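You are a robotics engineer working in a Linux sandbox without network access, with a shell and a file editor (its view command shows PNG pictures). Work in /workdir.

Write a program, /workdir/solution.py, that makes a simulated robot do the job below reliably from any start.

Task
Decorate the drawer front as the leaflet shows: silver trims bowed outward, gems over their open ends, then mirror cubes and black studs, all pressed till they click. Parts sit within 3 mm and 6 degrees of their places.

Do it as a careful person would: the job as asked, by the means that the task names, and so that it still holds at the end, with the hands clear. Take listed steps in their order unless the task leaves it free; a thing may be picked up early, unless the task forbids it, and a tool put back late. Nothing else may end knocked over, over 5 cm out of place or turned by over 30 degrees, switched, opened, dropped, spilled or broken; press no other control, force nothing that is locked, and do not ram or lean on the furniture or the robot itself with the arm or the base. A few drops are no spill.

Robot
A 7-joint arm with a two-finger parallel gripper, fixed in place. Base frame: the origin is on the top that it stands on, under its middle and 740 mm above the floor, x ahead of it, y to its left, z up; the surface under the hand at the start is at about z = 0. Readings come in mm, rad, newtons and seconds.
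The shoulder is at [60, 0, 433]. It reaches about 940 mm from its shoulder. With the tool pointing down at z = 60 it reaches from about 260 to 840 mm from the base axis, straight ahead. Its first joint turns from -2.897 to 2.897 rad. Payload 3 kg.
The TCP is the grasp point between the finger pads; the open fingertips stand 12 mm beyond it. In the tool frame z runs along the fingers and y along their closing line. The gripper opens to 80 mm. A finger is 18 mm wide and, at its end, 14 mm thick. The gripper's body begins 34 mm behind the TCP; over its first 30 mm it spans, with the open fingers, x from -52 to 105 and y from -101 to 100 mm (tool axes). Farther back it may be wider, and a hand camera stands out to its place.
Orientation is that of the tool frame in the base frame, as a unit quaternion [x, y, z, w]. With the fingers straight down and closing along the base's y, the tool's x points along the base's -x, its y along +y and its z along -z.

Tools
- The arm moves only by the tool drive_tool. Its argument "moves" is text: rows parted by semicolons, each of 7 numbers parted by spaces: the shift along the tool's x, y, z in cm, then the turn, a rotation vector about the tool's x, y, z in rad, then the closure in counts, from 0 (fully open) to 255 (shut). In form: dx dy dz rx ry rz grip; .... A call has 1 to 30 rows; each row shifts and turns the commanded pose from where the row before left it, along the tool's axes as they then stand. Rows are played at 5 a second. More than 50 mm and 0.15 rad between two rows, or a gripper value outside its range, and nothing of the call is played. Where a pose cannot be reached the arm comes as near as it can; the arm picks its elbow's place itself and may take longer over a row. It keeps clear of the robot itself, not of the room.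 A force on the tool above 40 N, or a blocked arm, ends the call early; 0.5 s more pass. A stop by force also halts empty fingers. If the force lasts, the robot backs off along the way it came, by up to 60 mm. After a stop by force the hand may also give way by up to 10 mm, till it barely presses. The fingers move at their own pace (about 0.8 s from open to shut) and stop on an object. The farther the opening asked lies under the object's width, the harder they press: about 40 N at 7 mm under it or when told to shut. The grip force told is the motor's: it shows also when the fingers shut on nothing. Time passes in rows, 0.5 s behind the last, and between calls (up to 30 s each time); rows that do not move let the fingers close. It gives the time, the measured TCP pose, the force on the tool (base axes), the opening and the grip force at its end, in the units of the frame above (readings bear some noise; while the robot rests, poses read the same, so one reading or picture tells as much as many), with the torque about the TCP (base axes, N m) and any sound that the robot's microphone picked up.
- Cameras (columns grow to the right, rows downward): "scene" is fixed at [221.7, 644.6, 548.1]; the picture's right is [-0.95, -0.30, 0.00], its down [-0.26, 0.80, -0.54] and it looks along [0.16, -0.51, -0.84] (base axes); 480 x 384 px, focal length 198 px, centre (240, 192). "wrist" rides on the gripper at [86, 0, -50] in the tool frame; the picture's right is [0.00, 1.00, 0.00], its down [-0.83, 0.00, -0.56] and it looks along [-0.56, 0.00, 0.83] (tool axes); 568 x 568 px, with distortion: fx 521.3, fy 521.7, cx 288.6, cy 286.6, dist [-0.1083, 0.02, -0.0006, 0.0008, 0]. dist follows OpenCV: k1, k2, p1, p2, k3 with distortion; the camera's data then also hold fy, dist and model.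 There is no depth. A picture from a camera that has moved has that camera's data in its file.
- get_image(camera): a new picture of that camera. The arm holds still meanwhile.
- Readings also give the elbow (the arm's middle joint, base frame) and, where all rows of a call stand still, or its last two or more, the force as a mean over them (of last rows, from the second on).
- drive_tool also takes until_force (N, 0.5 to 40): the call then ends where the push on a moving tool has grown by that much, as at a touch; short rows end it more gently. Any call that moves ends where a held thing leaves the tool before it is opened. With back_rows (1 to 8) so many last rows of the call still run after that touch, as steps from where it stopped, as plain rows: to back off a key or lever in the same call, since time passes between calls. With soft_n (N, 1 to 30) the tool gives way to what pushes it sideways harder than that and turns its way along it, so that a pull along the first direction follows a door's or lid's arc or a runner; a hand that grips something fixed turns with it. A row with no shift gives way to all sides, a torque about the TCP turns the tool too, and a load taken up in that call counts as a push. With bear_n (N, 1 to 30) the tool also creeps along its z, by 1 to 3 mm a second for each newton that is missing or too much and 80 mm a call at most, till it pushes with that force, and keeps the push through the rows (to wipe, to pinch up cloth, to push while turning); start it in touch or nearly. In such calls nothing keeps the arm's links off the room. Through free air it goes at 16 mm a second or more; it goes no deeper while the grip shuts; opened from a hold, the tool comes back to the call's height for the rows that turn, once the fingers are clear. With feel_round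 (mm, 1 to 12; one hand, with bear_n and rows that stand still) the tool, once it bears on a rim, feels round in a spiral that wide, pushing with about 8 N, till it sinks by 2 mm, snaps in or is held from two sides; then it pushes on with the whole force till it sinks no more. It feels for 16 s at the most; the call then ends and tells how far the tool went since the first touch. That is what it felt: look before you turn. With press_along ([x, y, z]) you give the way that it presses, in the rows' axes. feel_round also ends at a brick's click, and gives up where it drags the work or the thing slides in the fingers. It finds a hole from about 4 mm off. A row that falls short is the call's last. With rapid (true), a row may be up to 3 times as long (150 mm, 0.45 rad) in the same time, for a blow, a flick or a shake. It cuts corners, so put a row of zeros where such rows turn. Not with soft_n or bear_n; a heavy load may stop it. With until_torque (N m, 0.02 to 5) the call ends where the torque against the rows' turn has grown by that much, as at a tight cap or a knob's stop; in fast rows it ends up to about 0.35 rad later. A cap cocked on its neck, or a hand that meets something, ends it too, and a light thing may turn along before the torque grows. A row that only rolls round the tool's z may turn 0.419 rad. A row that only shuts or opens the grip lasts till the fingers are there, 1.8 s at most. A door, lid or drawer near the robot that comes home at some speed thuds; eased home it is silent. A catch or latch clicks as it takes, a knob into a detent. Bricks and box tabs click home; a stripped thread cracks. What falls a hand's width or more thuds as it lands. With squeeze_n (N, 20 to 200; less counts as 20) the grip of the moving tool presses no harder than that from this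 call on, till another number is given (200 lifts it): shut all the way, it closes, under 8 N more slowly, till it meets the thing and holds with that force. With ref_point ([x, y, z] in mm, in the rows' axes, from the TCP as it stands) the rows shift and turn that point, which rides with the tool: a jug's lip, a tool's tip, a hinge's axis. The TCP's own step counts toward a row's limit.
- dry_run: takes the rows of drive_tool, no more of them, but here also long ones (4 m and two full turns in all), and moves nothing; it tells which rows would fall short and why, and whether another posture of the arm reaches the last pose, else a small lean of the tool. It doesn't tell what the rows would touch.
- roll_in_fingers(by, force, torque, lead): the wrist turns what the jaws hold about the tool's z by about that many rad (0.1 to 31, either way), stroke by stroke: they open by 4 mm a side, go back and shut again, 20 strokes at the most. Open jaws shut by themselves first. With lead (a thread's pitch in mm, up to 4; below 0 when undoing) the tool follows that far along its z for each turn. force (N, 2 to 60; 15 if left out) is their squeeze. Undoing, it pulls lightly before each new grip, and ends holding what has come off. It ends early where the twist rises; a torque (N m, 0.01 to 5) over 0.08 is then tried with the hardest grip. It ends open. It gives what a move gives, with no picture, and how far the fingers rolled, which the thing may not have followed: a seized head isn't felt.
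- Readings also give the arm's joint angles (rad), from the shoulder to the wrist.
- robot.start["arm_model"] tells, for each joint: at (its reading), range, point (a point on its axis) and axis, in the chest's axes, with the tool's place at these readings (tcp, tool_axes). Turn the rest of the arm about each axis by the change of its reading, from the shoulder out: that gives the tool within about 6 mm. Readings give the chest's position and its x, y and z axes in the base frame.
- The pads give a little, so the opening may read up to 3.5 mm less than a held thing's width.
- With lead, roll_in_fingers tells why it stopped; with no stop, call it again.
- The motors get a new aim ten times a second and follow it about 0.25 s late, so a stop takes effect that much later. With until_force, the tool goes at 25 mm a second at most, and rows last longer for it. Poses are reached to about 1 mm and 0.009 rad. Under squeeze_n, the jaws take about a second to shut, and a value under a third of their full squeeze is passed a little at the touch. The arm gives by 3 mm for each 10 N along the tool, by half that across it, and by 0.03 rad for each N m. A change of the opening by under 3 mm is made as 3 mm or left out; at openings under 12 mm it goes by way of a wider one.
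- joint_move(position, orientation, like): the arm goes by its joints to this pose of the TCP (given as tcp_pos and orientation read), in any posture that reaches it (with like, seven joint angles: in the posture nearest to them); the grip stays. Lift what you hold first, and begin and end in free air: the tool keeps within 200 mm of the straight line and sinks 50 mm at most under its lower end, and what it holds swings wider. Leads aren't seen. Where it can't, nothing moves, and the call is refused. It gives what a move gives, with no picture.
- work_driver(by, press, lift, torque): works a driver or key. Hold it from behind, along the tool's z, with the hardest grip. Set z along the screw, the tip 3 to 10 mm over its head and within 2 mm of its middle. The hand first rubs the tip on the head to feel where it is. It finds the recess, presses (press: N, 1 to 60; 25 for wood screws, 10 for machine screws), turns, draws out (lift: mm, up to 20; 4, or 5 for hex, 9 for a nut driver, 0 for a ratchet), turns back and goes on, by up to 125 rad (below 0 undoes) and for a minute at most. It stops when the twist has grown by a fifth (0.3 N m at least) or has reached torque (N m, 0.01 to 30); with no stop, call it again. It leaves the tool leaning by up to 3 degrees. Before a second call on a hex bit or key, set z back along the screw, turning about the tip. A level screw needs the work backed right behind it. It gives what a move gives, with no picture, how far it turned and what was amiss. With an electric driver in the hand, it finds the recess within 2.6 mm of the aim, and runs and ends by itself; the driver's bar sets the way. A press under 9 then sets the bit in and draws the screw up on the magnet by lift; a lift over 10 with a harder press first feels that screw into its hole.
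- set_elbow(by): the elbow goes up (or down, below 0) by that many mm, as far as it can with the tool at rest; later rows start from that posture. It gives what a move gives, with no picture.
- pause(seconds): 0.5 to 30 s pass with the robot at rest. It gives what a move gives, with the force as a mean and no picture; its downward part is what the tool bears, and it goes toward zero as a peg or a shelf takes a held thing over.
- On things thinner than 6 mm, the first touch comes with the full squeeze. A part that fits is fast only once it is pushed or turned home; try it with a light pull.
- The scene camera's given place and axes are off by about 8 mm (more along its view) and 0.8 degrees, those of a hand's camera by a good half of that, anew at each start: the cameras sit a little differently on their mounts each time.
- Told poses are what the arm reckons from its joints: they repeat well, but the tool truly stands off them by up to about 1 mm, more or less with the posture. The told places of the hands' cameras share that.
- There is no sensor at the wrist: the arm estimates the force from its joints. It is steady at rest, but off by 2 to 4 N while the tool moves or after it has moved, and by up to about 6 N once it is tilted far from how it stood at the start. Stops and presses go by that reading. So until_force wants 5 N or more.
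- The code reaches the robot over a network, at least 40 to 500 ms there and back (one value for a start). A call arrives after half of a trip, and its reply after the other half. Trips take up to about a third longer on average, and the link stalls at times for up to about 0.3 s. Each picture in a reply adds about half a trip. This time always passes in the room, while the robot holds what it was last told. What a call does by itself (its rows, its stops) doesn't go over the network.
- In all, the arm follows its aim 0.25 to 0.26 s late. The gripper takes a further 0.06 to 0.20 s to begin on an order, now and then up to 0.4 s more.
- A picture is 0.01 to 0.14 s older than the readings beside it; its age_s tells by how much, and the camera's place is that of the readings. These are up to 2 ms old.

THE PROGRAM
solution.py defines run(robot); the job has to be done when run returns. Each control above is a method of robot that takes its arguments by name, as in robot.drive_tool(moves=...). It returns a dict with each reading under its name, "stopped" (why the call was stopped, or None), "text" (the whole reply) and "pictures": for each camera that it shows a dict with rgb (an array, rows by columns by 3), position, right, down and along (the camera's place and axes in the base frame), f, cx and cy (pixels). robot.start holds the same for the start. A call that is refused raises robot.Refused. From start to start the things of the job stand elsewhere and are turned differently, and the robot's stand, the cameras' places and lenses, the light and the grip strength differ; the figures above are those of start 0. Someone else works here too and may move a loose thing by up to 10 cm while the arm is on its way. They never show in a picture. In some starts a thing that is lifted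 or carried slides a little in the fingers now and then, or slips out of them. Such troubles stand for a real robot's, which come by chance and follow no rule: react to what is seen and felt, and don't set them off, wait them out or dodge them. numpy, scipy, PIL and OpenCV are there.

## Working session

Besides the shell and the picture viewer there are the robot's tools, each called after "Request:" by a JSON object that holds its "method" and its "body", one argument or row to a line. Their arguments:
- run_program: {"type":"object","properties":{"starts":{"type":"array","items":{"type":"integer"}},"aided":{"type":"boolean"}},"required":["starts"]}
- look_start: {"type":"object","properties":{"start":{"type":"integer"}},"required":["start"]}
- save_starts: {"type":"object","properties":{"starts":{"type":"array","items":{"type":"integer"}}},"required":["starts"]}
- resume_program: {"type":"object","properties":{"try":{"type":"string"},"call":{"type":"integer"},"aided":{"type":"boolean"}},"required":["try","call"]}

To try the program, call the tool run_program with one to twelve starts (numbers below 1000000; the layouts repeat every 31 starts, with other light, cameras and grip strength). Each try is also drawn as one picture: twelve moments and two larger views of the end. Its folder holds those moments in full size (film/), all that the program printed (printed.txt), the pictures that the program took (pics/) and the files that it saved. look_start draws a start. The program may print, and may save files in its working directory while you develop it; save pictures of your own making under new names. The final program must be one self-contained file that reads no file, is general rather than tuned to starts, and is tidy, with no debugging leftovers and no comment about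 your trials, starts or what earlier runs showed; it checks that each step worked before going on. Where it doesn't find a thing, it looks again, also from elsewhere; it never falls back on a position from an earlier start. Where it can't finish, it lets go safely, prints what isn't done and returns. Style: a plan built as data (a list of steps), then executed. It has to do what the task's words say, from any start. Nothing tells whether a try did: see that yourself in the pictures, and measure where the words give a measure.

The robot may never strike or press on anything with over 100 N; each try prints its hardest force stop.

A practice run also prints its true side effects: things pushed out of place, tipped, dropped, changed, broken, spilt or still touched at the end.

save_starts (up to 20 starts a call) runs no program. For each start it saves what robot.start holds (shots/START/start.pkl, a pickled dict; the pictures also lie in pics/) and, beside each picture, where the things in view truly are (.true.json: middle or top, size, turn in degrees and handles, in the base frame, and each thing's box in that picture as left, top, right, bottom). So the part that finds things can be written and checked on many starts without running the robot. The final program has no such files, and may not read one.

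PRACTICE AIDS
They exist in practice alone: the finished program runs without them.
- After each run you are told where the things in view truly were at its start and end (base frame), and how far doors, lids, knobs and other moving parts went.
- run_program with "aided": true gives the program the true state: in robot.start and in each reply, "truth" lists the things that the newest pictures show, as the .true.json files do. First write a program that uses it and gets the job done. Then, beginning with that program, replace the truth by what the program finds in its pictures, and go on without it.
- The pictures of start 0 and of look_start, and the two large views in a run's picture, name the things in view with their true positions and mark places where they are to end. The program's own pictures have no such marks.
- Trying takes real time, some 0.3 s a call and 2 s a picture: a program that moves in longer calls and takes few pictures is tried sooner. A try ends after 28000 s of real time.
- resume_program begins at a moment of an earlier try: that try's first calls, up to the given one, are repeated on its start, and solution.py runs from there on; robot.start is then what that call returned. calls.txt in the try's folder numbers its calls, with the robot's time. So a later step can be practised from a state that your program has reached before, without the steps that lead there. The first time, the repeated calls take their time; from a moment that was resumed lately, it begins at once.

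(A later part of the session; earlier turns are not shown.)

```bash
cd /workdir && wc -l src/*.py && cat src/10_head.py src/20_kin.py
```

```text
  168 src/10_head.py
  200 src/20_kin.py
  216 src/30_arm.py
  149 src/40_vision.py
  243 src/50_parts.py
  162 src/60_plan.py
  418 src/70_job.py
 1556 total
"""Decorate the drawer front: trims, gems, mirror cubes and black studs, each pressed till it clicks.

Lengths are in mm, angles in degrees, forces in N. A pose is a 4 x 4 matrix in the base frame.
A part's frame has its origin under its middle. The drawer's frame lies on the table under the
drawer's middle, with x along the drawer and y toward the leaflet.
"""
import contextlib
import copy
import functools
import itertools
import re
from dataclasses import dataclass

import cv2
import numpy as np
from scipy import ndimage, optimize
from scipy.spatial.transform import Rotation


class Trouble(Exception):
    """A step did not work out."""


# ---------------------------------------------------------------- geometry

UP = np.array([0.0, 0.0, 1.0])


def pose(x=0.0, y=0.0, z=0.0, yaw=0.0, pitch=0.0):
    out = np.eye(4)
    out[:3, :3] = Rotation.from_euler("ZY", [yaw, pitch], degrees=True).as_matrix()
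    out[:3, 3] = x, y, z
    return out


def hand_pose(point, yaw, lean):
    """The fingers point down at this point; a positive lean raises the camera's side."""
    return pose(*point, yaw, 180 + lean)


def shifted(frame, by):
    out = frame.copy()
    out[:3, 3] += by
    return out


def placed(frame, points):
    return np.asarray(points, float) @ frame[:3, :3].T + frame[:3, 3]


def local(frame, points):
    return (np.asarray(points, float) - frame[:3, 3]) @ frame[:3, :3]


def yaw_of(frame):
    return np.degrees(np.arctan2(frame[1, 0], frame[0, 0]))


def apart(a, b):
    """The level distance between two poses."""
    return np.linalg.norm(a[:2, 3] - b[:2, 3])


def dot(a, b):
    return (a * b).sum(-1)


def ring(radius, z, x=0.0, y=0.0, count=20):
    angle = np.arange(count) * 2 * np.pi / count
    return np.stack([x + radius * np.cos(angle), y + radius * np.sin(angle), np.full(count, z)], 1)


def square(half, z, x=0.0, y=0.0):
    return np.array([[x + a * half, y + b * half, z] for a, b in ((1, 1), (-1, 1), (-1, -1), (1, -1))])


def block(x0, x1, y0, y1, z0, z1):
    return np.array(list(itertools.product((x0, x1), (y0, y1), (z0, z1))), float)


def lattice(xs, ys, zs):
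    return np.array(list(itertools.product(xs, ys, zs)), float)


def within(x, y, box, margin=0):
    return (x > box[0] - margin) & (x < box[1] + margin) & (y > box[2] - margin) & (y < box[3] + margin)


# ---------------------------------------------------------------- the things of the job

BOARD_TOP, SEAT, PEG_TOP = 10.0, 26.0, 38.0
BOARD = (-435, 435, -120, 210)
DRAWER = (-225, 225, -80.5, 80.5)
SIGNS = (1, -1)

TRIM_PLACES = [pose(179.4, 0, SEAT, 0), pose(-179.4, 0, SEAT, 180)]
GEM_PLACES = [pose(162.8 * a, 64.4 * b, SEAT) for a in SIGNS for b in SIGNS]
INNER_CUBE_PLACES = [pose(12.7 * a, 0, SEAT) for a in SIGNS]
OUTER_CUBE_PLACES = [pose(0, 25.4 * b, SEAT) for b in SIGNS]
STUD_PLACES = [pose(80 * a, 0, SEAT) for a in SIGNS]


def round_peg(x, y, radius, top_radius):
    return np.vstack([ring(radius, SEAT, x, y), ring(radius, 35, x, y), ring(top_radius, PEG_TOP, x, y)])


def square_peg(x, y):
    return np.vstack([square(4, SEAT, x, y), square(4, 35, x, y), square(2.85, PEG_TOP, x, y)])


WOODEN_PEGS = ([round_peg(179.4 * a, 0, 11.2, 9.4) for a in SIGNS]
               + [round_peg(171.8 * a, 36.05 * b, 10.3, 9.4) for a in SIGNS for b in SIGNS]
               + [square_peg(*place[:2, 3]) for place in INNER_CUBE_PLACES + OUTER_CUBE_PLACES])
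METAL_PINS = [round_peg(*place[:2, 3], 3.6, 2.5) for place in GEM_PLACES + STUD_PLACES]
FIXTURES = ([block(*BOARD, 0, BOARD_TOP), block(-435, 435, 198, 210, 0, 26), block(*DRAWER, 0, SEAT),
             block(-238, 238, -31, 31, 0, 22), block(640, 1200, -600, 420, 0, 150)]
            + [block(80 * a, 142 * a, -93, 93, 0, 22) for a in SIGNS] + WOODEN_PEGS + METAL_PINS)
PLATE = (-200, 148, -133, 218)   # the robot stands on it, above the table
ROBOT_PLATE = block(*PLATE, 68, 100)

LOBES = [(0.0, -11.8), (10.2, 5.9), (-10.2, 5.9)]


def trim_edge(side, z, ys):
    return np.stack([np.sqrt(90 ** 2 - ys ** 2) - 90 + 13.5 * side, ys, np.full(len(ys), z)], 1)


def trim_solids():
    cuts = np.linspace(-50.3, 50.3, 9)
    return [np.vstack([trim_edge(side, z, cuts[i:i + 2]) for side in SIGNS for z in (0, 24)]) for i in range(8)]


@dataclass(frozen=True, eq=False)
class Kind:
    name: str
    solids: list      # convex pieces, as corner points
    height: float
    turns: tuple      # the turns that leave it looking the same
    grasps: list      # (grasp point, the hand's yaw) in its frame
    width: float      # between the fingers


TRIM = Kind("trim", trim_solids(), 24, (0,),
            [(placed(pose(-90, yaw=arc), (90, 0, 17)), arc + yaw) for arc in (0, 10, -10, 19, -19) for yaw in (90, 270)], 28)
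GEM = Kind("gem", [np.vstack([ring(13.5, 0), ring(13.5, 24.5)])]
           + [np.vstack([ring(10, 25, *lobe), ring(10, 26, *lobe), ring(5.5, 30, *lobe)]) for lobe in LOBES],
           31, (0, 120, 240),
           [(placed(pose(yaw=turn), (0, 5.9, 25.5)), turn + yaw) for turn in (0, 120, 240) for yaw in (90, 270)], 40)
CUBE = Kind("cube", [block(-12.3, 12.3, -12.3, 12.3, 0, 24.5)], 24.5, (0, 90, 180, 270),
            [((0, 0, 22), yaw) for yaw in (0, 90, 180, 270)], 24.6)
STUD = Kind("stud", [np.vstack([ring(10, 0), ring(10, 13), ring(5.5, 18)])], 18, tuple(range(0, 360, 30)),
            [((0, 0, 14), yaw) for yaw in range(0, 360, 30)], 20)


@dataclass(eq=False)
class Part:
    kind: Kind
    pose: np.ndarray

    def solids(self):
        return [placed(self.pose, solid) for solid in self.kind.solids]

    def middle(self):
        return placed(self.pose, (0, 0, self.kind.height / 2))

    def upright(self):
        return self.pose[2, 2] > 0.9


# ---------------------------------------------------------------- the arm's shape and the room it has

SHOULDER = np.array([60.0, 0.0, 433.0])
UPPER_ARM, ELBOW_OFFSET, FOREARM, WRIST_OFFSET, HAND = 316.0, 82.5, 384.0, 88.0, 207.0
JOINT_LIMITS = np.array([[-2.862, 2.862], [-1.728, 1.728], [-2.862, 2.862], [0.105, 3.037],
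                         [-2.862, 2.862], [-0.576, 3.124], [-3.648, 2.077]])
CAMERA_PLACE, CAMERA_AXIS = np.array([86.0, 0.0, -50.0]), np.array([-0.562, 0.0, 0.827])
CAMERA_DOWN_LEAN = 34


def inverse(frame, samples=240):
    """Joint angles (rad) that put the TCP at this pose, for many angles of the last joint."""
    q7 = np.linspace(*JOINT_LIMITS[6], samples)
    x, y, z, tcp = frame[:3].T
    side = np.outer(-np.cos(q7), x) + np.outer(np.sin(q7), y)
    wrist = tcp - HAND * z - WRIST_OFFSET * side - SHOULDER
    along, across = UPPER_ARM * FOREARM - ELBOW_OFFSET ** 2, ELBOW_OFFSET * (UPPER_ARM + FOREARM)

    def angle(a, b, axis):
        return np.arctan2(dot(np.cross(a, b), axis), dot(a, b))

    with np.errstate(invalid="ignore"):
        stretch = (dot(wrist, wrist) - UPPER_ARM ** 2 - FOREARM ** 2 - 2 * ELBOW_OFFSET ** 2) / 2
        q4 = np.arctan2(across, along) + np.arccos(stretch / np.hypot(along, across))
        ahead = FOREARM + UPPER_ARM * np.cos(q4) + ELBOW_OFFSET * np.sin(q4)
        aside = -ELBOW_OFFSET - UPPER_ARM * np.sin(q4) + ELBOW_OFFSET * np.cos(q4)
        spread = np.arccos(ahead / np.hypot(dot(wrist, side), dot(wrist, z)))
        q6 = (np.arctan2(dot(wrist, side), dot(wrist, z)) + np.stack([spread, -spread]) + 1.5) % (2 * np.pi) - 1.5
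        fore = np.cos(q6)[..., None] * z + np.sin(q6)[..., None] * side
        normal = (wrist - ahead[:, None] * fore) / aside[:, None]
        upper = np.cos(q4)[:, None] * fore - np.sin(q4)[:, None] * normal
        q1, q2 = np.arctan2(upper[..., 1], upper[..., 0]), np.arccos(upper[..., 2])
    axis2, axis4 = np.stack([-np.sin(q1), np.cos(q1), 0 * q1], -1), np.cross(fore, normal)
    q3, q5 = angle(axis2, axis4, upper), angle(axis4, np.cross(side, z), fore)
    joints = np.stack(np.broadcast_arrays(q1, q2, q3, q4, q5, q6, q7), -1).reshape(-1, 7)
    mirrored = joints * [1, -1, 1, 1, 1, 1, 1]
    mirrored[:, [0, 2]] -= np.pi * np.sign(mirrored[:, [0, 2]])
    joints = np.vstack([joints, mirrored])
    return joints[limit_margin(joints) > 0.08]


def limit_margin(joints):
    return np.minimum(joints - JOINT_LIMITS[:, 0], JOINT_LIMITS[:, 1] - joints).min(-1)


class Body:
    """The arm in several postures: the TCP's poses, and balls that enclose the links."""

    def __init__(self, joints):
        cos, sin = np.cos(joints.T)[..., None], np.sin(joints.T)[..., None]
        out = cos[0] * [1, 0, 0] + sin[0] * [0, 1, 0]
        axis2, upper = np.cross(UP, out), sin[1] * out + cos[1] * UP
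        axis4 = cos[2] * axis2 + sin[2] * np.cross(upper, axis2)
        bend = np.cross(axis4, upper)
        elbow, fore = SHOULDER + UPPER_ARM * upper + ELBOW_OFFSET * bend, cos[3] * upper + sin[3] * bend
        wrist = elbow + FOREARM * fore - ELBOW_OFFSET * np.cross(axis4, fore)
        axis6 = cos[4] * axis4 + sin[4] * np.cross(fore, axis4)
        swing = np.cross(axis6, fore)
        z, side = cos[5] * fore + sin[5] * swing, sin[5] * fore - cos[5] * swing
        x, y = sin[6] * axis6 - cos[6] * side, sin[6] * side + cos[6] * axis6
        tcp = wrist + WRIST_OFFSET * side + HAND * z
        self.frames = np.tile(np.eye(4), (len(joints), 1, 1))
        self.frames[:, :3] = np.stack([x, y, z, tcp], -1)
        trunk = [(SHOULDER + 75 * a * axis2, 60) for a in SIGNS] + [(SHOULDER + d * upper, 60) for d in (120, 190)]
        elbow = [(elbow + 60 * a * axis4, 58) for a in SIGNS] + [(wrist - d * fore, 60) for d in (324, 270)]
        links = [(wrist - 210 * fore + 20 * axis6, 60), (wrist - 130 * fore + 80 * axis6, 35),
                 (wrist - 65 * fore + 85 * axis6, 35), (wrist + 70 * axis6, 58), (wrist, 55),
                 (tcp - 232 * z, 52), (tcp - 190 * z, 52), (tcp - 135 * z, 46)]
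        hand = ([(tcp - 122 * z - 62 * y, 28), (tcp - 60 * z + 92 * x, 19), (tcp - 72 * z - 36 * x, 21)]
                + [(tcp - back * z + wide * y, 28) for back in (60, 85) for wide in (-76, -38, 0, 38, 76)])
        self.trunk, self.links = self.pack(trunk), self.pack(elbow + links)
        self.lower, self.whole = self.pack(links + hand), self.pack(elbow + links + hand)

    @staticmethod
    def pack(balls):
        return np.stack([centre for centre, _ in balls], 1), np.array([radius for _, radius in balls], float)

    def own_room(self):
        """How far the arm stays from itself and from its stand."""
        centres, radii = self.whole
        stand = [((60, 0, 100), SHOULDER, 84), ((-20, -20, 100), (60, 20, 170), 72),
                 (ROBOT_PLATE.min(0), ROBOT_PLATE.max(0), 0), ((-164, 173, 100), (-164, 173, 2000), 30)]
        gaps = [(np.linalg.norm(centres - np.clip(centres, low, high), axis=-1) - radii - thick).min(1)
                for low, high, thick in stand]
        (centres, radii), (trunk, trunk_radii) = self.lower, self.trunk
        between = np.linalg.norm(centres[:, :, None] - trunk[:, None], axis=-1) - radii[:, None] - trunk_radii
        return np.minimum.reduce(gaps + [between.min((1, 2))])


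@functools.cache
def finger_points(opening):
    """Points on the fingers, in the tool frame."""
    levels = []
    for z in np.linspace(12, -34, 13):
        half, thick = np.interp(z, (-34, 12), (11, 9)), np.interp(z, (-34, -8, 12), (27, 17, 14))
        offsets = opening / 2 + np.linspace(0, thick, 6)
        levels.append(lattice(np.linspace(-half, half, 7), np.r_[offsets, -offsets], [z]))
    return np.vstack(levels)


PALM_POINTS = np.vstack([lattice(np.linspace(-22, 22, 5), np.linspace(-101, 101, 21), [-34]),
                         lattice([-32, 32], np.linspace(-101, 101, 21), [-50, -75, -100]),
                         lattice([-52, -40], [-16, 0, 16], [-55, -70, -85]),
                         lattice([75], [-14, 0, 14], [-57]), lattice([96], [-14, 0, 14], [-42]),
                         lattice([108], [-14, 0, 14], [-62])])


class Relief:
    """How high things stand, on a grid of millimetres over the table."""

    CORNER, SHAPE = np.array([-400, -900]), (2000, 1600)

    def __init__(self, solids):
        self.heights = np.zeros(self.SHAPE, np.uint8)
        for solid in sorted(solids, key=lambda points: points[:, 2].max()):
            outline = cv2.convexHull(np.round((solid[:, :2] - self.CORNER) * 16).astype(np.int32))
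            cv2.fillConvexPoly(self.heights, outline, int(round(solid[:, 2].max())), shift=4)
        self.widened = {}

    def gap(self, points, margin):
        """How high the points are above everything within the margin around them."""
        if margin not in self.widened:
            shape = cv2.MORPH_ELLIPSE if margin < 6 else cv2.MORPH_RECT
            self.widened[margin] = cv2.dilate(self.heights, cv2.getStructuringElement(shape, (2 * margin + 1,) * 2))
        cells = np.clip(np.round(points[..., :2] - self.CORNER).astype(int), 0, np.array(self.SHAPE[::-1]) - 1)
        return points[..., 2] - self.widened[margin][cells[..., 1], cells[..., 0]]

    def shortfall(self, frame, opening):
        """How much higher the hand, opened that far, would have to be to stay clear at this pose."""
        return max(0, 1.5 - self.gap(placed(frame, finger_points(opening)), 1).min(),
                   6 - self.gap(placed(frame, PALM_POINTS), 8).min())


class World:
    """What the program knows of the room."""

    def __init__(self):
        self.drawer = None
        self.loose, self.fitted = [], []
        self.failures, self.blocked = [], []   # hand poses that did not work out, postures in which the arm was stopped

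    def changed(self, part, *instead):
        """The same world with a loose part taken away, or replaced."""
        world = copy.copy(self)
        world.loose = [other for other in self.loose if other is not part] + list(instead)
        return world

    def mistrust(self, frame):
        """The extra cost of a hand pose that is like those that failed."""
        return 3 * sum(apart(frame, other) < 12 and frame[:3, 0] @ other[:3, 0] > 0.99 for other in self.failures)

    def relief(self):
        solids = [ROBOT_PLATE]
        if self.drawer is not None:
            solids += [placed(self.drawer, solid) for solid in FIXTURES]
        for part in self.loose + self.fitted:
            solids += part.solids()
        return Relief(solids)

    def room(self, body):
        """How much room the arm has to spare toward the table, the leaflet, the wall and the shelf on it."""
        centres, radii = body.links
        floor = (centres[..., 2] - radii).min(1) - 55
        centres, radii = body.whole
        if self.drawer is None:   # the wall may be on any side
            x, y, z = 1000, np.linalg.norm(centres[..., :2] - SHOULDER[:2], axis=-1) - 200, centres[..., 2]
        else:
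            x, y, z = local(self.drawer, centres).transpose(2, 0, 1)
        leaflet = np.maximum(np.maximum((219 + 0.5 * z - y) * 0.89, z - 270), abs(x - 50) - 280)
        shelf = np.hypot(np.maximum(0, 82 - y), np.maximum(0, 758 - z))
        return np.minimum(floor, (np.minimum.reduce([leaflet, 405 - y, shelf]) - radii).min(1) - 12)

    def postures(self, frame):
        """The postures in which the arm is clear at this pose, and how strained each one is."""
        joints = inverse(frame)
        joints = joints[(joints[:, 5] < 2.3) & (joints[:, 3] > 0.6)]
        palm = placed(frame, PALM_POINTS)
        off_base = np.linalg.norm(palm - np.clip(palm, (60, 0, 100), SHOULDER), axis=1).min() - 96
        if not len(joints) or off_base < 0:
            return joints[:0], np.zeros(0)
        body = Body(joints)
        own, room = body.own_room(), self.room(body)
        strain = (0.4 * joints[:, 2] ** 2 + 0.4 * joints[:, 4] ** 2 + 0.04 * np.maximum(0, 30 - own)
                  + 0.01 * np.maximum(0, 30 - room) + 4 * np.maximum(0, 0.3 - limit_margin(joints))
                  + np.maximum(0, 1.1 - joints[:, 3]) + 0.2 * max(0, 12 - off_base))
        clear = (own > 8) & (room > 0)
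        return joints[clear], strain[clear]

    def strain(self, *frames):
        """The strain of the easiest posture that serves all these nearby poses."""
        joints, strain = self.postures(frames[0])
        for frame in frames[1:]:
            if not len(joints):
                break
            others, other_strain = self.postures(frame)
            near = abs(joints[:, None] - others).max(-1) < 0.45
            strain = np.maximum(strain, np.where(near, other_strain, np.inf).min(1, initial=np.inf))
        return strain.min(initial=np.inf)
```

```bash
cd /workdir && cat src/30_arm.py src/40_vision.py
```

```text
# ---------------------------------------------------------------- moving the arm

OPEN, SHUT = 80.0, 0.0
NO_LOAD = np.zeros((0, 3))


def stand_off(frame):
    """The same pose, a little higher and farther from the robot's base."""
    outward = (frame[:3, 3] - SHOULDER) * (1, 1, 0)
    return shifted(frame, 40 * (outward / np.linalg.norm(outward) + UP))


class Arm:
    """The robot's controls, in terms of poses."""

    def __init__(self, robot, world):
        self.robot, self.world = robot, world
        self.reply = robot.start
        self.aim, self.opening = self.pose, OPEN
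        self.load, self.load_width = NO_LOAD, 0.0   # the held part's points in the tool frame, and its width
        self.clicks = 0

    @property
    def pose(self):
        frame = pose(*self.reply["tcp_pos"])
        frame[:3, :3] = Rotation.from_quat(self.reply["orientation"]).as_matrix()
        return frame

    @property
    def joints(self):
        return np.array(self.reply["joint angles"], float)

    @property
    def force(self):
        return np.array(self.reply["ft_force"], float)

    @property
    def width(self):
        return self.reply["grip_width"]

    def call(self, control, **arguments):
        """Use a control, keep its readings, count the clicks that are heard and watch the hold."""
        reply = getattr(self.robot, control)(**arguments)
        if "tcp_pos" in reply:
            self.reply = reply
        heard = " ".join(line for line in reply["text"].splitlines() if line.startswith("heard"))
        self.clicks += ("snap" in heard or "click" in heard) - ("pop" in heard)   # a pop is a catch letting go
        if len(self.load) and (self.width < self.load_width - 4 or "left the tool" in str(reply.get("stopped"))):
            self.aim, self.load = self.pose, NO_LOAD
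            raise Trouble("the part slipped out of the fingers")
        return reply

    def go(self, goal=None, step=40.0, opening=None, still=0, **options):
        """Move in a straight line, so many mm a row, then stand for some rows. False if stopped."""
        goal = self.aim if goal is None else goal
        self.opening = self.opening if opening is None else opening
        shift = goal[:3, 3] - self.aim[:3, 3]
        turn = Rotation.from_matrix(self.aim[:3, :3].T @ goal[:3, :3]).as_rotvec()
        count = int(np.ceil(max(np.linalg.norm(shift) / step, np.linalg.norm(turn) / 0.12) - 1e-6))
        rows = []
        for i in range(count):
            axes = self.aim[:3, :3] @ Rotation.from_rotvec(turn * i / count).as_matrix()
            rows.append([*(shift @ axes / count / 10), *(turn / count)])
        rows += [[0] * 6] * (still if count else max(still, 1))
        grip = int(round(255 * (1 - np.clip(self.opening, SHUT, OPEN) / OPEN)))
        lines = [" ".join(f"{value:.5f}" for value in row) + f" {grip}" for row in rows]
        for first in range(0, len(lines), 30):
            if self.call("drive_tool", moves=";".join(lines[first:first + 30]), **options)["stopped"]:
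                self.aim = self.pose
                return False
        self.aim = goal
        return True

    def reaches(self, goal):
        """Whether a straight move gets to this point from the arm's present posture."""
        shift = local(self.aim, goal[:3, 3]) / 10
        reply = self.robot.dry_run(moves=" ".join(f"{value:.4f}" for value in shift) + " 0 0 0 255")
        return all(float(miss) < 1.5 for miss in re.findall(r"short by ([\d.]+) mm", reply["text"]))

    def open(self, opening):
        """Set the fingers' opening, with the arm at rest."""
        if opening != self.opening:
            self.go(opening=opening)

    def settle(self):
        """Make up for how far the arm stands off its aim."""
        aim = self.aim
        miss = aim[:3, 3] - self.pose[:3, 3]
        if 0.35 < np.linalg.norm(miss[:2]) < 3:
            self.go(shifted(aim, miss * (1, 1, 0)))
            self.aim = aim

    def travel(self, goal, onward=None):
        """Go through free air to the goal; a cramped start or end is left or entered in a straight line."""
        def arrive():
            return self.swing_to(goal, onward) or (self.swing_to(stand_off(goal), goal) and self.go(goal, step=12))

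        if not (arrive() or (self.back_out() and arrive())):
            raise Trouble("the arm finds no way to where it has to go")

    def swing_to(self, goal, onward=None):
        """Go to the goal by the joints, in a posture that also suits the onward pose. False if there is no way."""
        relief = self.world.relief()
        joints, cost = self.world.postures(goal)
        if onward is not None:
            others, other_cost = self.world.postures(onward)
            jumps = abs(joints[:, None] - others).max(-1)
            cost = cost + (other_cost + 4 * jumps).min(1, initial=100)
        cost = cost + 0.02 * ((joints - self.joints) ** 2).sum(1)
        for _ in range(4):
            if not np.isfinite(cost).any():
                break
            end = joints[cost.argmin()]
            cost[abs(joints - end).max(1) < 0.25] = np.inf
            for route in self.routes(end, relief):
                try:
                    for via in route[:-1]:
                        self.swing(Body(via[None]).frames[0], via)
                    self.swing(goal, end)
                    return True
                except self.robot.Refused as refusal:
                    note("REFUSED", refusal, self.joints, route)
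                    break
        return False

    def swing(self, goal, joints):
        """One move by the joints. If something stops the arm, it goes back and shuns that posture from then on."""
        def move(frame, like):
            reply = self.call("joint_move", position=frame[:3, 3].tolist(), like=like.tolist(),
                              orientation=Rotation.from_matrix(frame[:3, :3]).as_quat().tolist())
            self.aim = self.pose if reply["stopped"] else frame
            return reply["stopped"]

        start = self.pose, self.joints
        stopped = move(goal, joints)
        if stopped:
            self.world.blocked.append(self.joints)
            move(*start)
            raise Trouble(f"the arm was stopped on its way: {stopped}")

    def routes(self, end, relief):
        """Lists of postures that lead to the end: low and direct, else by way of raised postures."""
        def hub(joints):
            x, y = Body(joints[None]).frames[0, :2, 3] - SHOULDER[:2]
            return np.array([np.arctan2(y, x), -0.3, 0, 2.5, 0, 0.95, joints[6]])

        for raised in (False, True):
            stops = [self.joints, hub(self.joints), hub(end), end] if raised else [self.joints, end]
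            legs = [self.route(a, b, relief, 3) for a, b in zip(stops, stops[1:])]
            if all(legs):
                yield sum(legs, [])

    def route(self, start, end, relief, depth):
        """Postures that lead from start to end; a way that is not clear is split in the middle."""
        if self.clear(start, end, relief):
            return [end]
        middle = (start + end) / 2
        frames = Body(np.array([start, middle, end])).frames
        level = max(frames[1, 2, 3], frames[[0, 2], 2, 3].mean())
        for rise in (8, 50, 140) if depth else ():
            via = shifted(frames[1], UP * (level + rise - frames[1, 2, 3]))
            joints, strain = self.world.postures(via)
            if len(joints):
                via = joints[(((joints - middle) ** 2).sum(1) + 0.1 * strain).argmin()]
                if abs(via - middle).max() < 0.8 and self.clear(via, via, relief):
                    first = self.route(start, via, relief, depth - 1)
                    second = first and self.route(via, end, relief, depth - 1)
                    if second:
                        return first + second
        return None

    def clear(self, start, end, relief):
        """Whether the arm and its load stay clear while the joints turn evenly from start to end."""
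        path = np.linspace(start, end, 3 + int(abs(end - start).max() / 0.04))
        for blocked in self.world.blocked:
            distance = abs(path - blocked)[:, :6].max(1)
            if distance.min() < min(0.2, distance[0] - 0.01):
                return False
        body = Body(path)
        points = np.vstack([lattice([-10, 10], [-55, -30, 0, 30, 55], [12]), PALM_POINTS[::2], self.load])
        points = points @ body.frames[:, :3, :3].transpose(0, 2, 1) + body.frames[:, None, :3, 3]
        spare = np.stack([body.own_room() - 6, self.world.room(body) + 2, relief.gap(points, 12).min(1) - 12])
        if (spare < np.minimum(0, spare[:, :1] - 1)).any() or (spare[:, -1] < -6).any():
            return False
        tcp = body.frames[:, :3, 3]
        astray = np.linalg.norm(tcp - np.linspace(tcp[0], tcp[-1], len(tcp)), axis=1).max()
        return astray < 150 and tcp[:, 2].min() > tcp[[0, -1], 2].min() - 35

    def view_poses(self, point, distance, yaws, leans):
        """Hand poses from which the camera looks at the point, the handiest first."""
        relief, found = self.world.relief(), []
        for rank, lean in enumerate(leans):
            for yaw in yaws:
                frame = hand_pose((0, 0, 0), yaw, lean)
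                eye = point - frame[:3, :3] @ CAMERA_AXIS * distance
                frame[:3, 3] = eye - frame[:3, :3] @ CAMERA_PLACE
                joints, strain = self.world.postures(frame)
                if len(joints) and relief.gap(np.linspace(point + 40 * UP, eye, 20), 8).min() > 0:
                    cost = strain + 0.03 * ((joints - self.joints) ** 2).sum(1)
                    found.append((cost.min() + 0.5 * rank, frame))
            if any(cost < 0.5 * rank + 0.8 for cost, _ in found):
                break
        return [frame for _, frame in sorted(found, key=lambda entry: entry[0])]

    def aim_camera(self, point, distance, yaws=range(0, 360, 20), leans=(34, 46, 22, 58, 10, 0)):
        """Bring the camera that far from the point, looking at it. False if there is no way."""
        frames = self.view_poses(np.asarray(point, float), distance, yaws, leans)[:4]
        if any(self.swing_to(frame) for frame in frames):
            return True
        return bool(frames) and self.back_out() and any(self.swing_to(frame) for frame in frames)

    def back_out(self):
        """Rise a little, away from the base. False if the arm has no room for that."""
        goal = stand_off(self.aim)
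        return len(self.world.postures(goal)[0]) > 0 and self.go(goal, step=12)

# ---------------------------------------------------------------- seeing the drawer

class Picture:
    """A picture with its camera's data. `mount` corrects the camera's told place."""

    def __init__(self, data, mount=np.eye(4)):
        self.rgb, self.mount = np.asarray(data["rgb"], np.float32), mount
        self.told = np.eye(4)
        self.told[:3] = np.stack([data[key] for key in ("right", "down", "along", "position")], 1)
        self.focal = np.array([data["f"], data.get("fy", data["f"])])
        self.centre = np.array([data["cx"], data["cy"]])
        self.distortion = data.get("dist", np.zeros(5))

    def eye(self):
        return (self.told @ self.mount)[:3, 3]

    def pixels(self, points, mount=None):
        """Where points appear; those far out of view are put outside the picture."""
        seen = local(self.told @ (self.mount if mount is None else mount), points)
        x, y = np.moveaxis(seen[..., :2] / np.maximum(seen[..., 2:], 1), -1, 0)
        k1, k2, p1, p2 = self.distortion[:4]
        r2 = x * x + y * y
        radial = 1 + k1 * r2 + k2 * r2 * r2
        bent = np.stack([x * radial + 2 * p1 * x * y + p2 * (r2 + 2 * x * x),
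                         y * radial + 2 * p2 * x * y + p1 * (r2 + 2 * y * y)], -1)
        return np.where(seen[..., 2:] > 1, bent * self.focal + self.centre, -1e4)

    def shows(self, pixels):
        """Whether pixels lie in the picture, clear of the corners that the open fingers hide."""
        u, v = np.moveaxis(pixels / self.rgb.shape[1::-1], -1, 0)
        return (abs(u - 0.5) < 0.495) & (abs(v - 0.5) < 0.495) & ((v < 0.75) | (abs(u - 0.5) < 0.27))

    def from_above(self, frame, xs, ys):
        """The picture redrawn on a grid in the frame's level plane, and which cells it shows."""
        x, y = np.meshgrid(xs, ys)
        pixels = self.pixels(placed(frame, np.stack([x, y, 0 * x], -1))).astype(np.float32)
        image = cv2.remap(self.rgb, pixels, None, cv2.INTER_LINEAR, borderMode=cv2.BORDER_REPLICATE)
        return image, self.shows(pixels)


def find_board(pictures):
    """The drawer's rough pose, from the green around it, or None."""
    step = 6
    xs, ys = np.arange(-500, 1300, step), np.arange(-1000, 1300, step)
    votes, views = 0, 0
    for picture in pictures:
        image, shown = picture.from_above(pose(z=BOARD_TOP + 4), xs, ys)
        red, green, blue = np.moveaxis(image, -1, 0)
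        votes = votes + shown * np.where((green > 1.02 * red + 1) & (green > 1.04 * blue + 1), 1.0, -0.4)
        views = views + shown
    evidence = (votes / np.maximum(views, 1)).astype(np.float32)
    span = np.arange(-540, 541, step)
    grid = np.stack([*np.meshgrid(span, span), np.zeros((len(span),) * 2)], -1)

    def match(yaw):
        x, y, _ = np.moveaxis(local(pose(yaw=yaw), grid), -1, 0)
        felt = within(x, y, BOARD, -6) & ~within(x, y, DRAWER)
        pattern = np.where(felt, 1, -1.0 * within(x, y, BOARD, 50)) / felt.sum()
        _, score, _, (column, row) = cv2.minMaxLoc(cv2.matchTemplate(evidence, pattern.astype(np.float32), cv2.TM_CCORR))
        return score, yaw, xs[column] - span[0], ys[row] - span[0]

    rough = max(map(match, range(0, 360, 4)))[1]
    score, yaw, x, y = max(map(match, rough + np.arange(-3, 3.1, 0.5)))
    find_board.score = score
    return pose(x, y, 0, yaw) if score > 0.45 else None


def woodiness(picture):
    """High where the picture is orange, near zero where it is white, grey or black."""
    brightness = picture.rgb.sum(-1)
    white = np.median(picture.rgb[brightness >= np.percentile(brightness, 75)], 0)
    red, _, blue = np.moveaxis(picture.rgb / white, -1, 0)
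    return cv2.GaussianBlur(red - blue, (0, 0), 0.7)


def peg_offset(picture, wood, pegs, reach):
    """How many pixels from their expected places the pegs appear."""
    pattern = np.zeros(wood.shape, np.float32)
    for peg in pegs:
        cv2.fillConvexPoly(pattern, cv2.convexHull(picture.pixels(peg).round().astype(np.int32)), 1)
    pattern -= cv2.GaussianBlur(pattern, (0, 0), 8)
    scores = cv2.matchTemplate(np.pad(wood, reach), pattern, cv2.TM_CCORR)
    return np.array(cv2.minMaxLoc(scores)[3]) - reach


def outline_edges(picture, image, solid, reach, offset=0, least=0.02):
    """Points on a convex solid's outline, their outward normals and where the image drops there."""
    corners = picture.pixels(solid) + offset
    first = cv2.convexHull(corners.astype(np.float32), returnPoints=False)[:, 0]
    second = np.roll(first, -1)
    sides = corners[second] - corners[first]
    lengths = np.linalg.norm(sides, axis=1)
    ends = np.r_[0, np.cumsum(lengths)]
    walk = np.arange(0, ends[-1], 3.0)
    side = np.searchsorted(ends, walk, "right") - 1
    share = ((walk - ends[side]) / lengths[side])[:, None]
    points = solid[first[side]] * (1 - share) + solid[second[side]] * share
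    expected = corners[first[side]] + share * sides[side]
    normals = sides[side][:, ::-1] * [1, -1] / lengths[side, None]
    normals *= np.sign(dot(normals, expected - corners.mean(0)))[:, None]
    steps = np.arange(-reach, reach + 0.1, 0.5)
    probes = expected[:, None] + steps[:, None] * normals[:, None]
    drop = -2 * np.gradient(ndimage.map_coordinates(image, [probes[..., 1], probes[..., 0]], order=1), axis=1)
    best = np.clip(drop.argmax(1), 1, len(steps) - 2)
    before, peak, after = (drop[np.arange(len(best)), best + i] for i in (-1, 0, 1))
    fine = steps[best] + 0.5 * np.clip((before - after) / (2 * (before - 2 * peak + after) - 1e-9), -1, 1)
    return tuple(values[peak > least] for values in (points, normals, expected + fine[:, None] * normals))


def small_motion(values):
    """A pose from a shift in mm and a rotation vector in hundredths of a rad."""
    motion = pose(*values[:3])
    motion[:3, :3] = Rotation.from_rotvec(np.asarray(values[3:]) / 100).as_matrix()
    return motion


def calibrate(pictures, drawer):
    """The drawer's pose and the camera's mount that best explain the pegs' outlines, or None."""
    woods = [woodiness(picture) for picture in pictures]
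    values = np.zeros(9)

    def unpack(values):
        return drawer @ pose(values[0], values[1], 0, values[2]), small_motion(values[3:])

    for reach in (5, 5, 3, 2.5):
        frame, mount = unpack(values)
        edges = []
        for picture, wood in zip(pictures, woods):
            picture.mount = mount
            pegs = [placed(frame, peg) for peg in WOODEN_PEGS]
            pegs = [peg for peg in pegs if picture.shows(picture.pixels(peg)).all()]
            offset = peg_offset(picture, wood, pegs, 50) if reach > 3 else 0
            for peg in pegs:
                points, normals, seen = outline_edges(picture, wood, peg, reach, offset)
                edges.append((picture, local(frame, points), normals, seen))

        def misses(values):
            frame, mount = unpack(values)
            return np.concatenate([dot(picture.pixels(placed(frame, points), mount) - seen, normals)
                                   for picture, points, normals, seen in edges] + [0.3 * values])

        if sum(len(points) for _, points, _, _ in edges) < 60 * len(pictures):
            return None
        fit = optimize.least_squares(misses, values, loss="soft_l1", f_scale=0.7, max_nfev=20)
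        values = fit.x
    calibrate.info = values, np.median(abs(fit.fun)), len(fit.fun)
    return unpack(values) if np.median(abs(fit.fun)) < 1.0 else None
```

```bash
cd /workdir && cat src/50_parts.py
```

```text
# ---------------------------------------------------------------- seeing the loose parts

SILVERY, BLACK = 0, 1
GLOSS = -0.65   # the lightest shade that the drawer's black stripes take


def edge_directions(image, floor):
    """Edges as a strength that levels off at 1, times the cosine and sine of twice their direction."""
    image = image.reshape(*image.shape[:2], -1)
    dy, dx = np.gradient(image, axis=(0, 1))
    strength = (dx * dx + dy * dy).sum(-1) + floor ** 2
    return (dx * dx - dy * dy).sum(-1) / strength, 2 * (dx * dy).sum(-1) / strength


def cues(image, step):
    """For each cell: how silvery it is, how black it is, and its edge directions."""
    logs = cv2.GaussianBlur(np.log(image + 8), (0, 0), 0.7)
    red, green, blue = np.moveaxis(logs, -1, 0)
    plain = np.clip(1.15 - (green - blue + 0.6 * np.maximum(green - red, 0)) / 0.26, 0, 1)
    around = cv2.medianBlur(np.clip(45 * (red + green) / 2, 0, 255).astype(np.uint8), int(25 / step) * 2 + 1) / 45
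    black = np.clip((around - (red + green) / 2 - 0.15) / 0.45, 0, 1)
    shades = np.stack([logs.mean(-1), 1.5 * (green - red), 1.5 * (green - blue)], -1)
    return np.stack([plain * (1 - black), black * (0.3 + 0.7 * plain), *edge_directions(shades, 0.075)], -1).astype(np.float32)


@dataclass(frozen=True, eq=False)
class Look:
    """How a part looks from above while it rests in a certain way."""

    kind: Kind
    rest: np.ndarray   # its pose on a level top
    level: float       # the height of its outline
    period: int        # the turn after which it looks the same
    cue: int
    least: float       # the score from which it counts as seen

    @functools.cache
    def pattern(self, yaw, step, on_drawer=False, eye=(0, 0, 1e6)):
        """Weights for the cues, which give 1 for a perfect match; the eye is in the frame of its place."""
        solids = [placed(pose(yaw=yaw) @ self.rest, solid) for solid in self.kind.solids]
        if self.cue == SILVERY and self.rest[2, 2] == 1:   # upright sides only mirror what is around them
            solids = [solid[solid[:, 2] > self.level - 2] for solid in solids]
        solids = [(eye + (solid - eye) * (self.level - eye[2]) / (solid[:, 2:] - eye[2]))[:, :2] for solid in solids]
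        half, fine = int(self.radius() / step) + int(9 / step), 4
        mask = np.zeros(((2 * half + 1) * fine,) * 2, np.float32)
        for solid in solids:
            corners = ((solid / step + half + 0.5) * fine - 0.5) * 16
            cv2.fillConvexPoly(mask, cv2.convexHull(corners.round().astype(np.int32)), 1, shift=4)
        outside, inside = (cv2.distanceTransform(np.uint8(mask == value), cv2.DIST_L2, 5) * step / fine for value in (0, 1))
        if self.kind is CUBE:   # its bright frame shows on the board, its dark mirror on the drawer
            mask *= inside > 1.7 if on_drawer else inside < 1.7
        mask, band = (cv2.resize(np.float32(layer), None, fx=1 / fine, fy=1 / fine, interpolation=cv2.INTER_AREA)
                      for layer in (mask, (outside > 0) & (outside < 4)))
        edges = np.stack(edge_directions(cv2.GaussianBlur(mask, (0, 0), 0.6), 1.0), -1)
        weights = np.zeros((*mask.shape, 4), np.float32)
        weights[..., self.cue] = 0.5 * (mask / mask.sum() - band / band.sum())
        weights[..., 2:] = 0.5 * edges / np.linalg.norm(edges, axis=-1).sum()
        return weights

    def radius(self):
        return np.linalg.norm(placed(self.rest, np.vstack(self.kind.solids))[:, :2], axis=1).max()


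def lying(kind, tilt, roll):
    """The pose of a part that has fallen over toward its x, centred and resting on the top."""
    rest = pose(pitch=tilt) @ pose(yaw=roll) @ pose(z=-kind.height / 2)
    return shifted(rest, -UP * placed(rest, np.vstack(kind.solids))[:, 2].min())


GEM_ON_TOP = Look(GEM, lying(GEM, 180, -90), 18, 120, SILVERY, 0.42)
LOOKS = [Look(TRIM, pose(), 24, 360, SILVERY, 0.42), Look(GEM, pose(), 25.5, 120, SILVERY, 0.45),
         Look(CUBE, pose(), 24.5, 90, SILVERY, 0.48), Look(STUD, pose(), 10, 1, BLACK, 0.45),
         Look(GEM, lying(GEM, 84, -90), 16, 360, SILVERY, 0.38), Look(GEM, lying(GEM, 71, 90), 19, 360, SILVERY, 0.38),
         GEM_ON_TOP, Look(STUD, lying(STUD, 90, 0), 10, 360, BLACK, 0.45)]


@dataclass(eq=False)
class Sighting:
    score: float
    look: Look
    place: np.ndarray   # level, on the top that the part rests on

    def part(self):
        return Part(self.look.kind, self.place @ self.look.rest)


def support(drawer, point):
    """The height of the top under this point."""
    x, y, _ = local(drawer, point)
    return SEAT if within(x, y, DRAWER) else BOARD_TOP if within(x, y, BOARD) else 0.0


def grid_points(frame, xs, ys):
    x, y = np.meshgrid(xs, ys)
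    return placed(frame, np.stack([x, y, 0 * x], -1))


def along_rays(eye, points, height):
    """Where the lines from the eye through the points pass this height."""
    return eye + (points - eye) * (height - eye[2]) / (points[..., 2:] - eye[2])


def behind_plate(eye, points):
    return np.logical_or(*(within(*np.moveaxis(along_rays(eye, points, z)[..., :2], -1, 0), PLATE, 4) for z in ROBOT_PLATE[:2, 2]))


def overlap(a, b):
    """Whether two parts would stand in each other."""
    middles = [np.array([solid.mean(0)[:2] for solid in part.solids()]) for part in (a, b)]
    return np.linalg.norm(middles[0][:, None] - middles[1], axis=-1).min() < 17


def distinct(sightings):
    kept = []
    for sighting in sorted(sightings, key=lambda entry: -entry.score):
        if not any(overlap(sighting.part(), other.part()) for other in kept):
            kept.append(sighting)
    return kept


class Finder:
    """Finds loose parts: on the board by their colours, on the drawer by how its top has changed."""

    TOP = np.arange(-223, 224), np.arange(-78, 79)

    def __init__(self, world, pictures):
        self.world = world
        colours, shades = zip(*map(self.top, pictures))
        white = np.median([np.median(seen, 0) for seen in colours], 0)
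        self.white = (white / white.mean()).astype(np.float32)
        self.bare = np.ma.median(np.ma.stack(shades), 0)

    def hidden(self, picture, solids):
        """The cells of the drawer's top that these solids hide in the picture."""
        mask = np.zeros((len(self.TOP[1]), len(self.TOP[0])), np.uint8)
        for solid in solids:
            cv2.fillConvexPoly(mask, cv2.convexHull(self.spots(picture, solid).round().astype(np.int32)), 1)
        return cv2.dilate(mask, np.ones((5, 5))) > 0

    def spots(self, picture, points):
        """The cells of the drawer's top that lie behind these points in the picture."""
        return local(self.world.drawer, along_rays(picture.eye(), points, SEAT))[..., :2] - (self.TOP[0][0], self.TOP[1][0])

    def top(self, picture):
        """The drawer's top from above: its colours and its shades relative to its white, masked where it does not show."""
        frame = shifted(self.world.drawer, SEAT * UP)
        image, shown = picture.from_above(frame, *self.TOP)
        shown &= ~behind_plate(picture.eye(), grid_points(frame, *self.TOP))
        shown &= ~self.hidden(picture, [placed(self.world.drawer, peg) for peg in WOODEN_PEGS + METAL_PINS])
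        shades = np.log(image.mean(-1) + 30)
        return image[shown], np.ma.masked_array(shades - np.percentile(shades[shown] if shown.any() else 0, 70), ~shown)

    @functools.lru_cache(1)
    def changes(self, picture):
        """For the cells of the drawer's top: how unlike the bare top they are, and whether no fitted part hides them."""
        shades = self.top(picture)[1]
        clear = ~self.hidden(picture, [solid for part in self.world.fitted for solid in part.solids()])
        darkest, brightest = ndimage.minimum_filter(self.bare.filled(9), 5), ndimage.maximum_filter(self.bare.filled(-9), 5)
        known, white = clear & ~shades.mask & ~self.bare.mask, darkest > GLOSS
        gain = np.where(known & white, (shades - self.bare).data, 0)
        shades = shades.data - (cv2.medianBlur(np.uint8(np.clip(128 + 100 * gain, 0, 255)), 61) / 100 - 1.28)
        excess = np.maximum(white * (darkest - shades), shades - np.maximum(brightest, GLOSS))
        change = cv2.morphologyEx(np.clip((excess - 0.08) / 0.2, 0, 1) * known, cv2.MORPH_CLOSE, np.ones((5, 5)))
        around = ndimage.gaussian_filter(change * known, 4) / (ndimage.gaussian_filter(1.0 * known, 4) + 0.01)
        change = np.maximum(np.where(known, change, around), ndimage.binary_fill_holes(change > 0.5))
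        return np.stack([change, clear], -1).astype(np.float32)

    def field(self, picture, frame, xs, ys, on_drawer):
        """The cues on a grid in the frame's level plane."""
        image, shown = picture.from_above(frame, xs, ys)
        field, cells = cues(image / self.white, xs[1] - xs[0]), grid_points(frame, xs, ys)
        if on_drawer:
            layers = cv2.remap(self.changes(picture), np.float32(self.spots(picture, cells)), None, cv2.INTER_LINEAR)
            field[..., SILVERY] = layers[..., 0]
            field[..., BLACK] *= layers[..., 0]
            field *= layers[..., 1:]
        return field * (shown & ~behind_plate(picture.eye(), cells))[..., None]

    def sight(self, picture, box, looks, on_drawer):
        """The parts that a picture shows with their middles in this box of the drawer's frame, on or off the drawer."""
        drawer, floor, step, found = self.world.drawer, SEAT if on_drawer else BOARD_TOP, 1.25, []
        for look in looks:
            half = len(look.pattern(0, step)) // 2
            xs, ys = (np.arange(low - half * step, high + half * step, step) for low, high in (box[:2], box[2:]))
            field = self.field(picture, shifted(drawer, (floor + look.level) * UP), xs, ys, on_drawer)
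            field[(ys[:, None] > 215) | (within(xs, ys[:, None], DRAWER, 4) & (not on_drawer))] = 0
            yaws = range(0, look.period, 4 if look.kind is TRIM else 10)
            scores = np.stack([cv2.matchTemplate(field, look.pattern(yaw, step, on_drawer), cv2.TM_CCORR) for yaw in yaws])
            best = scores.max(0)
            least = 0.25 if on_drawer else look.least
            for row, column in np.argwhere((best > least) & (best == ndimage.maximum_filter(best, 11))):
                point = placed(drawer, (xs[column + half], ys[row + half], floor + look.level))
                top = support(drawer, point)
                place = pose(*along_rays(picture.eye(), point, top + look.level)[:2], top,
                             yaw_of(drawer) + yaws[scores[:, row, column].argmax()])
                found.append(Sighting(best[row, column], look, place))
        return found

    def sharpen(self, picture, sighting):
        """The same sighting, fitted to a fraction of a millimetre."""
        step, look, on_drawer = 0.4, sighting.look, sighting.place[2, 3] == SEAT
        pattern = look.pattern(0, step, on_drawer, tuple(local(sighting.place, picture.eye())))
        half = len(pattern) // 2
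        span = np.arange(-half - 60, half + 61) * step
        field = self.field(picture, shifted(sighting.place, look.level * UP), span, span, on_drawer)

        def misfit(values):
            warp = cv2.getRotationMatrix2D((half, half), -values[2], 1)
            warp[:, 2] += 60 + values[:2] / step
            window = cv2.warpAffine(field, warp, pattern.shape[:2], flags=cv2.INTER_LINEAR | cv2.WARP_INVERSE_MAP)
            return -float((window * pattern).sum())

        turn = 0 if look.period == 1 else 60 / look.radius()
        simplex = [[-0.5, -0.5, -turn / 2], [1, 0, 0], [0, 1, 0], [0, 0, turn]]
        fit = optimize.minimize(misfit, np.zeros(3), method="Nelder-Mead",
                                options={"initial_simplex": simplex, "xatol": 0.03, "fatol": 1e-4})
        return Sighting(-fit.fun, look, sighting.place @ pose(*fit.x[:2], 0, fit.x[2]))


def has_slid(before, after, part):
    """Whether the held part's edges show elsewhere in the second of two pictures from the hand."""
    def edges(image):
        shades = cv2.GaussianBlur(np.log(image + 20), (0, 0), 1.2)
        return np.stack(edge_directions(shades, 0.02), -1).astype(np.float32)

    grey, reach = before.rgb.mean(-1), 30
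    mask = np.zeros(grey.shape, np.float32)
    for solid in part.solids():
        cv2.fillConvexPoly(mask, cv2.convexHull(before.pixels(solid).round().astype(np.int32)), 1)
    mask = cv2.dilate(mask, np.ones((9, 1)))
    x, y, width, height = cv2.boundingRect(np.uint8(mask))
    field = np.pad(edges(after.rgb.mean(-1)), ((reach,), (reach,), (0,)))[y:y + height + 2 * reach, x:x + width + 2 * reach]
    scores = []
    for turn in (0, 6, -6, 9, -9, 12, -12):
        warp = cv2.getRotationMatrix2D((x + width / 2, y + height / 2), turn, 1)
        image, weight = (cv2.warpAffine(layer, warp, grey.shape[::-1], borderMode=cv2.BORDER_REPLICATE) for layer in (grey, mask))
        pattern = (edges(image) * weight[..., None])[y:y + height, x:x + width]
        scores.append(cv2.matchTemplate(field, pattern, cv2.TM_CCORR) / (pattern ** 2).sum())
    in_place = scores[0][reach - 4:reach + 5, reach - 4:reach + 5].max()
    scores[0][reach - 7:reach + 8, reach - 7:reach + 8] = 0
    note("slide %s %.2f %.2f" % (part.kind.name, in_place, in_place / np.max(scores)))
    return in_place < (1.35 if part.kind is GEM else 1.03) * np.max(scores)
```

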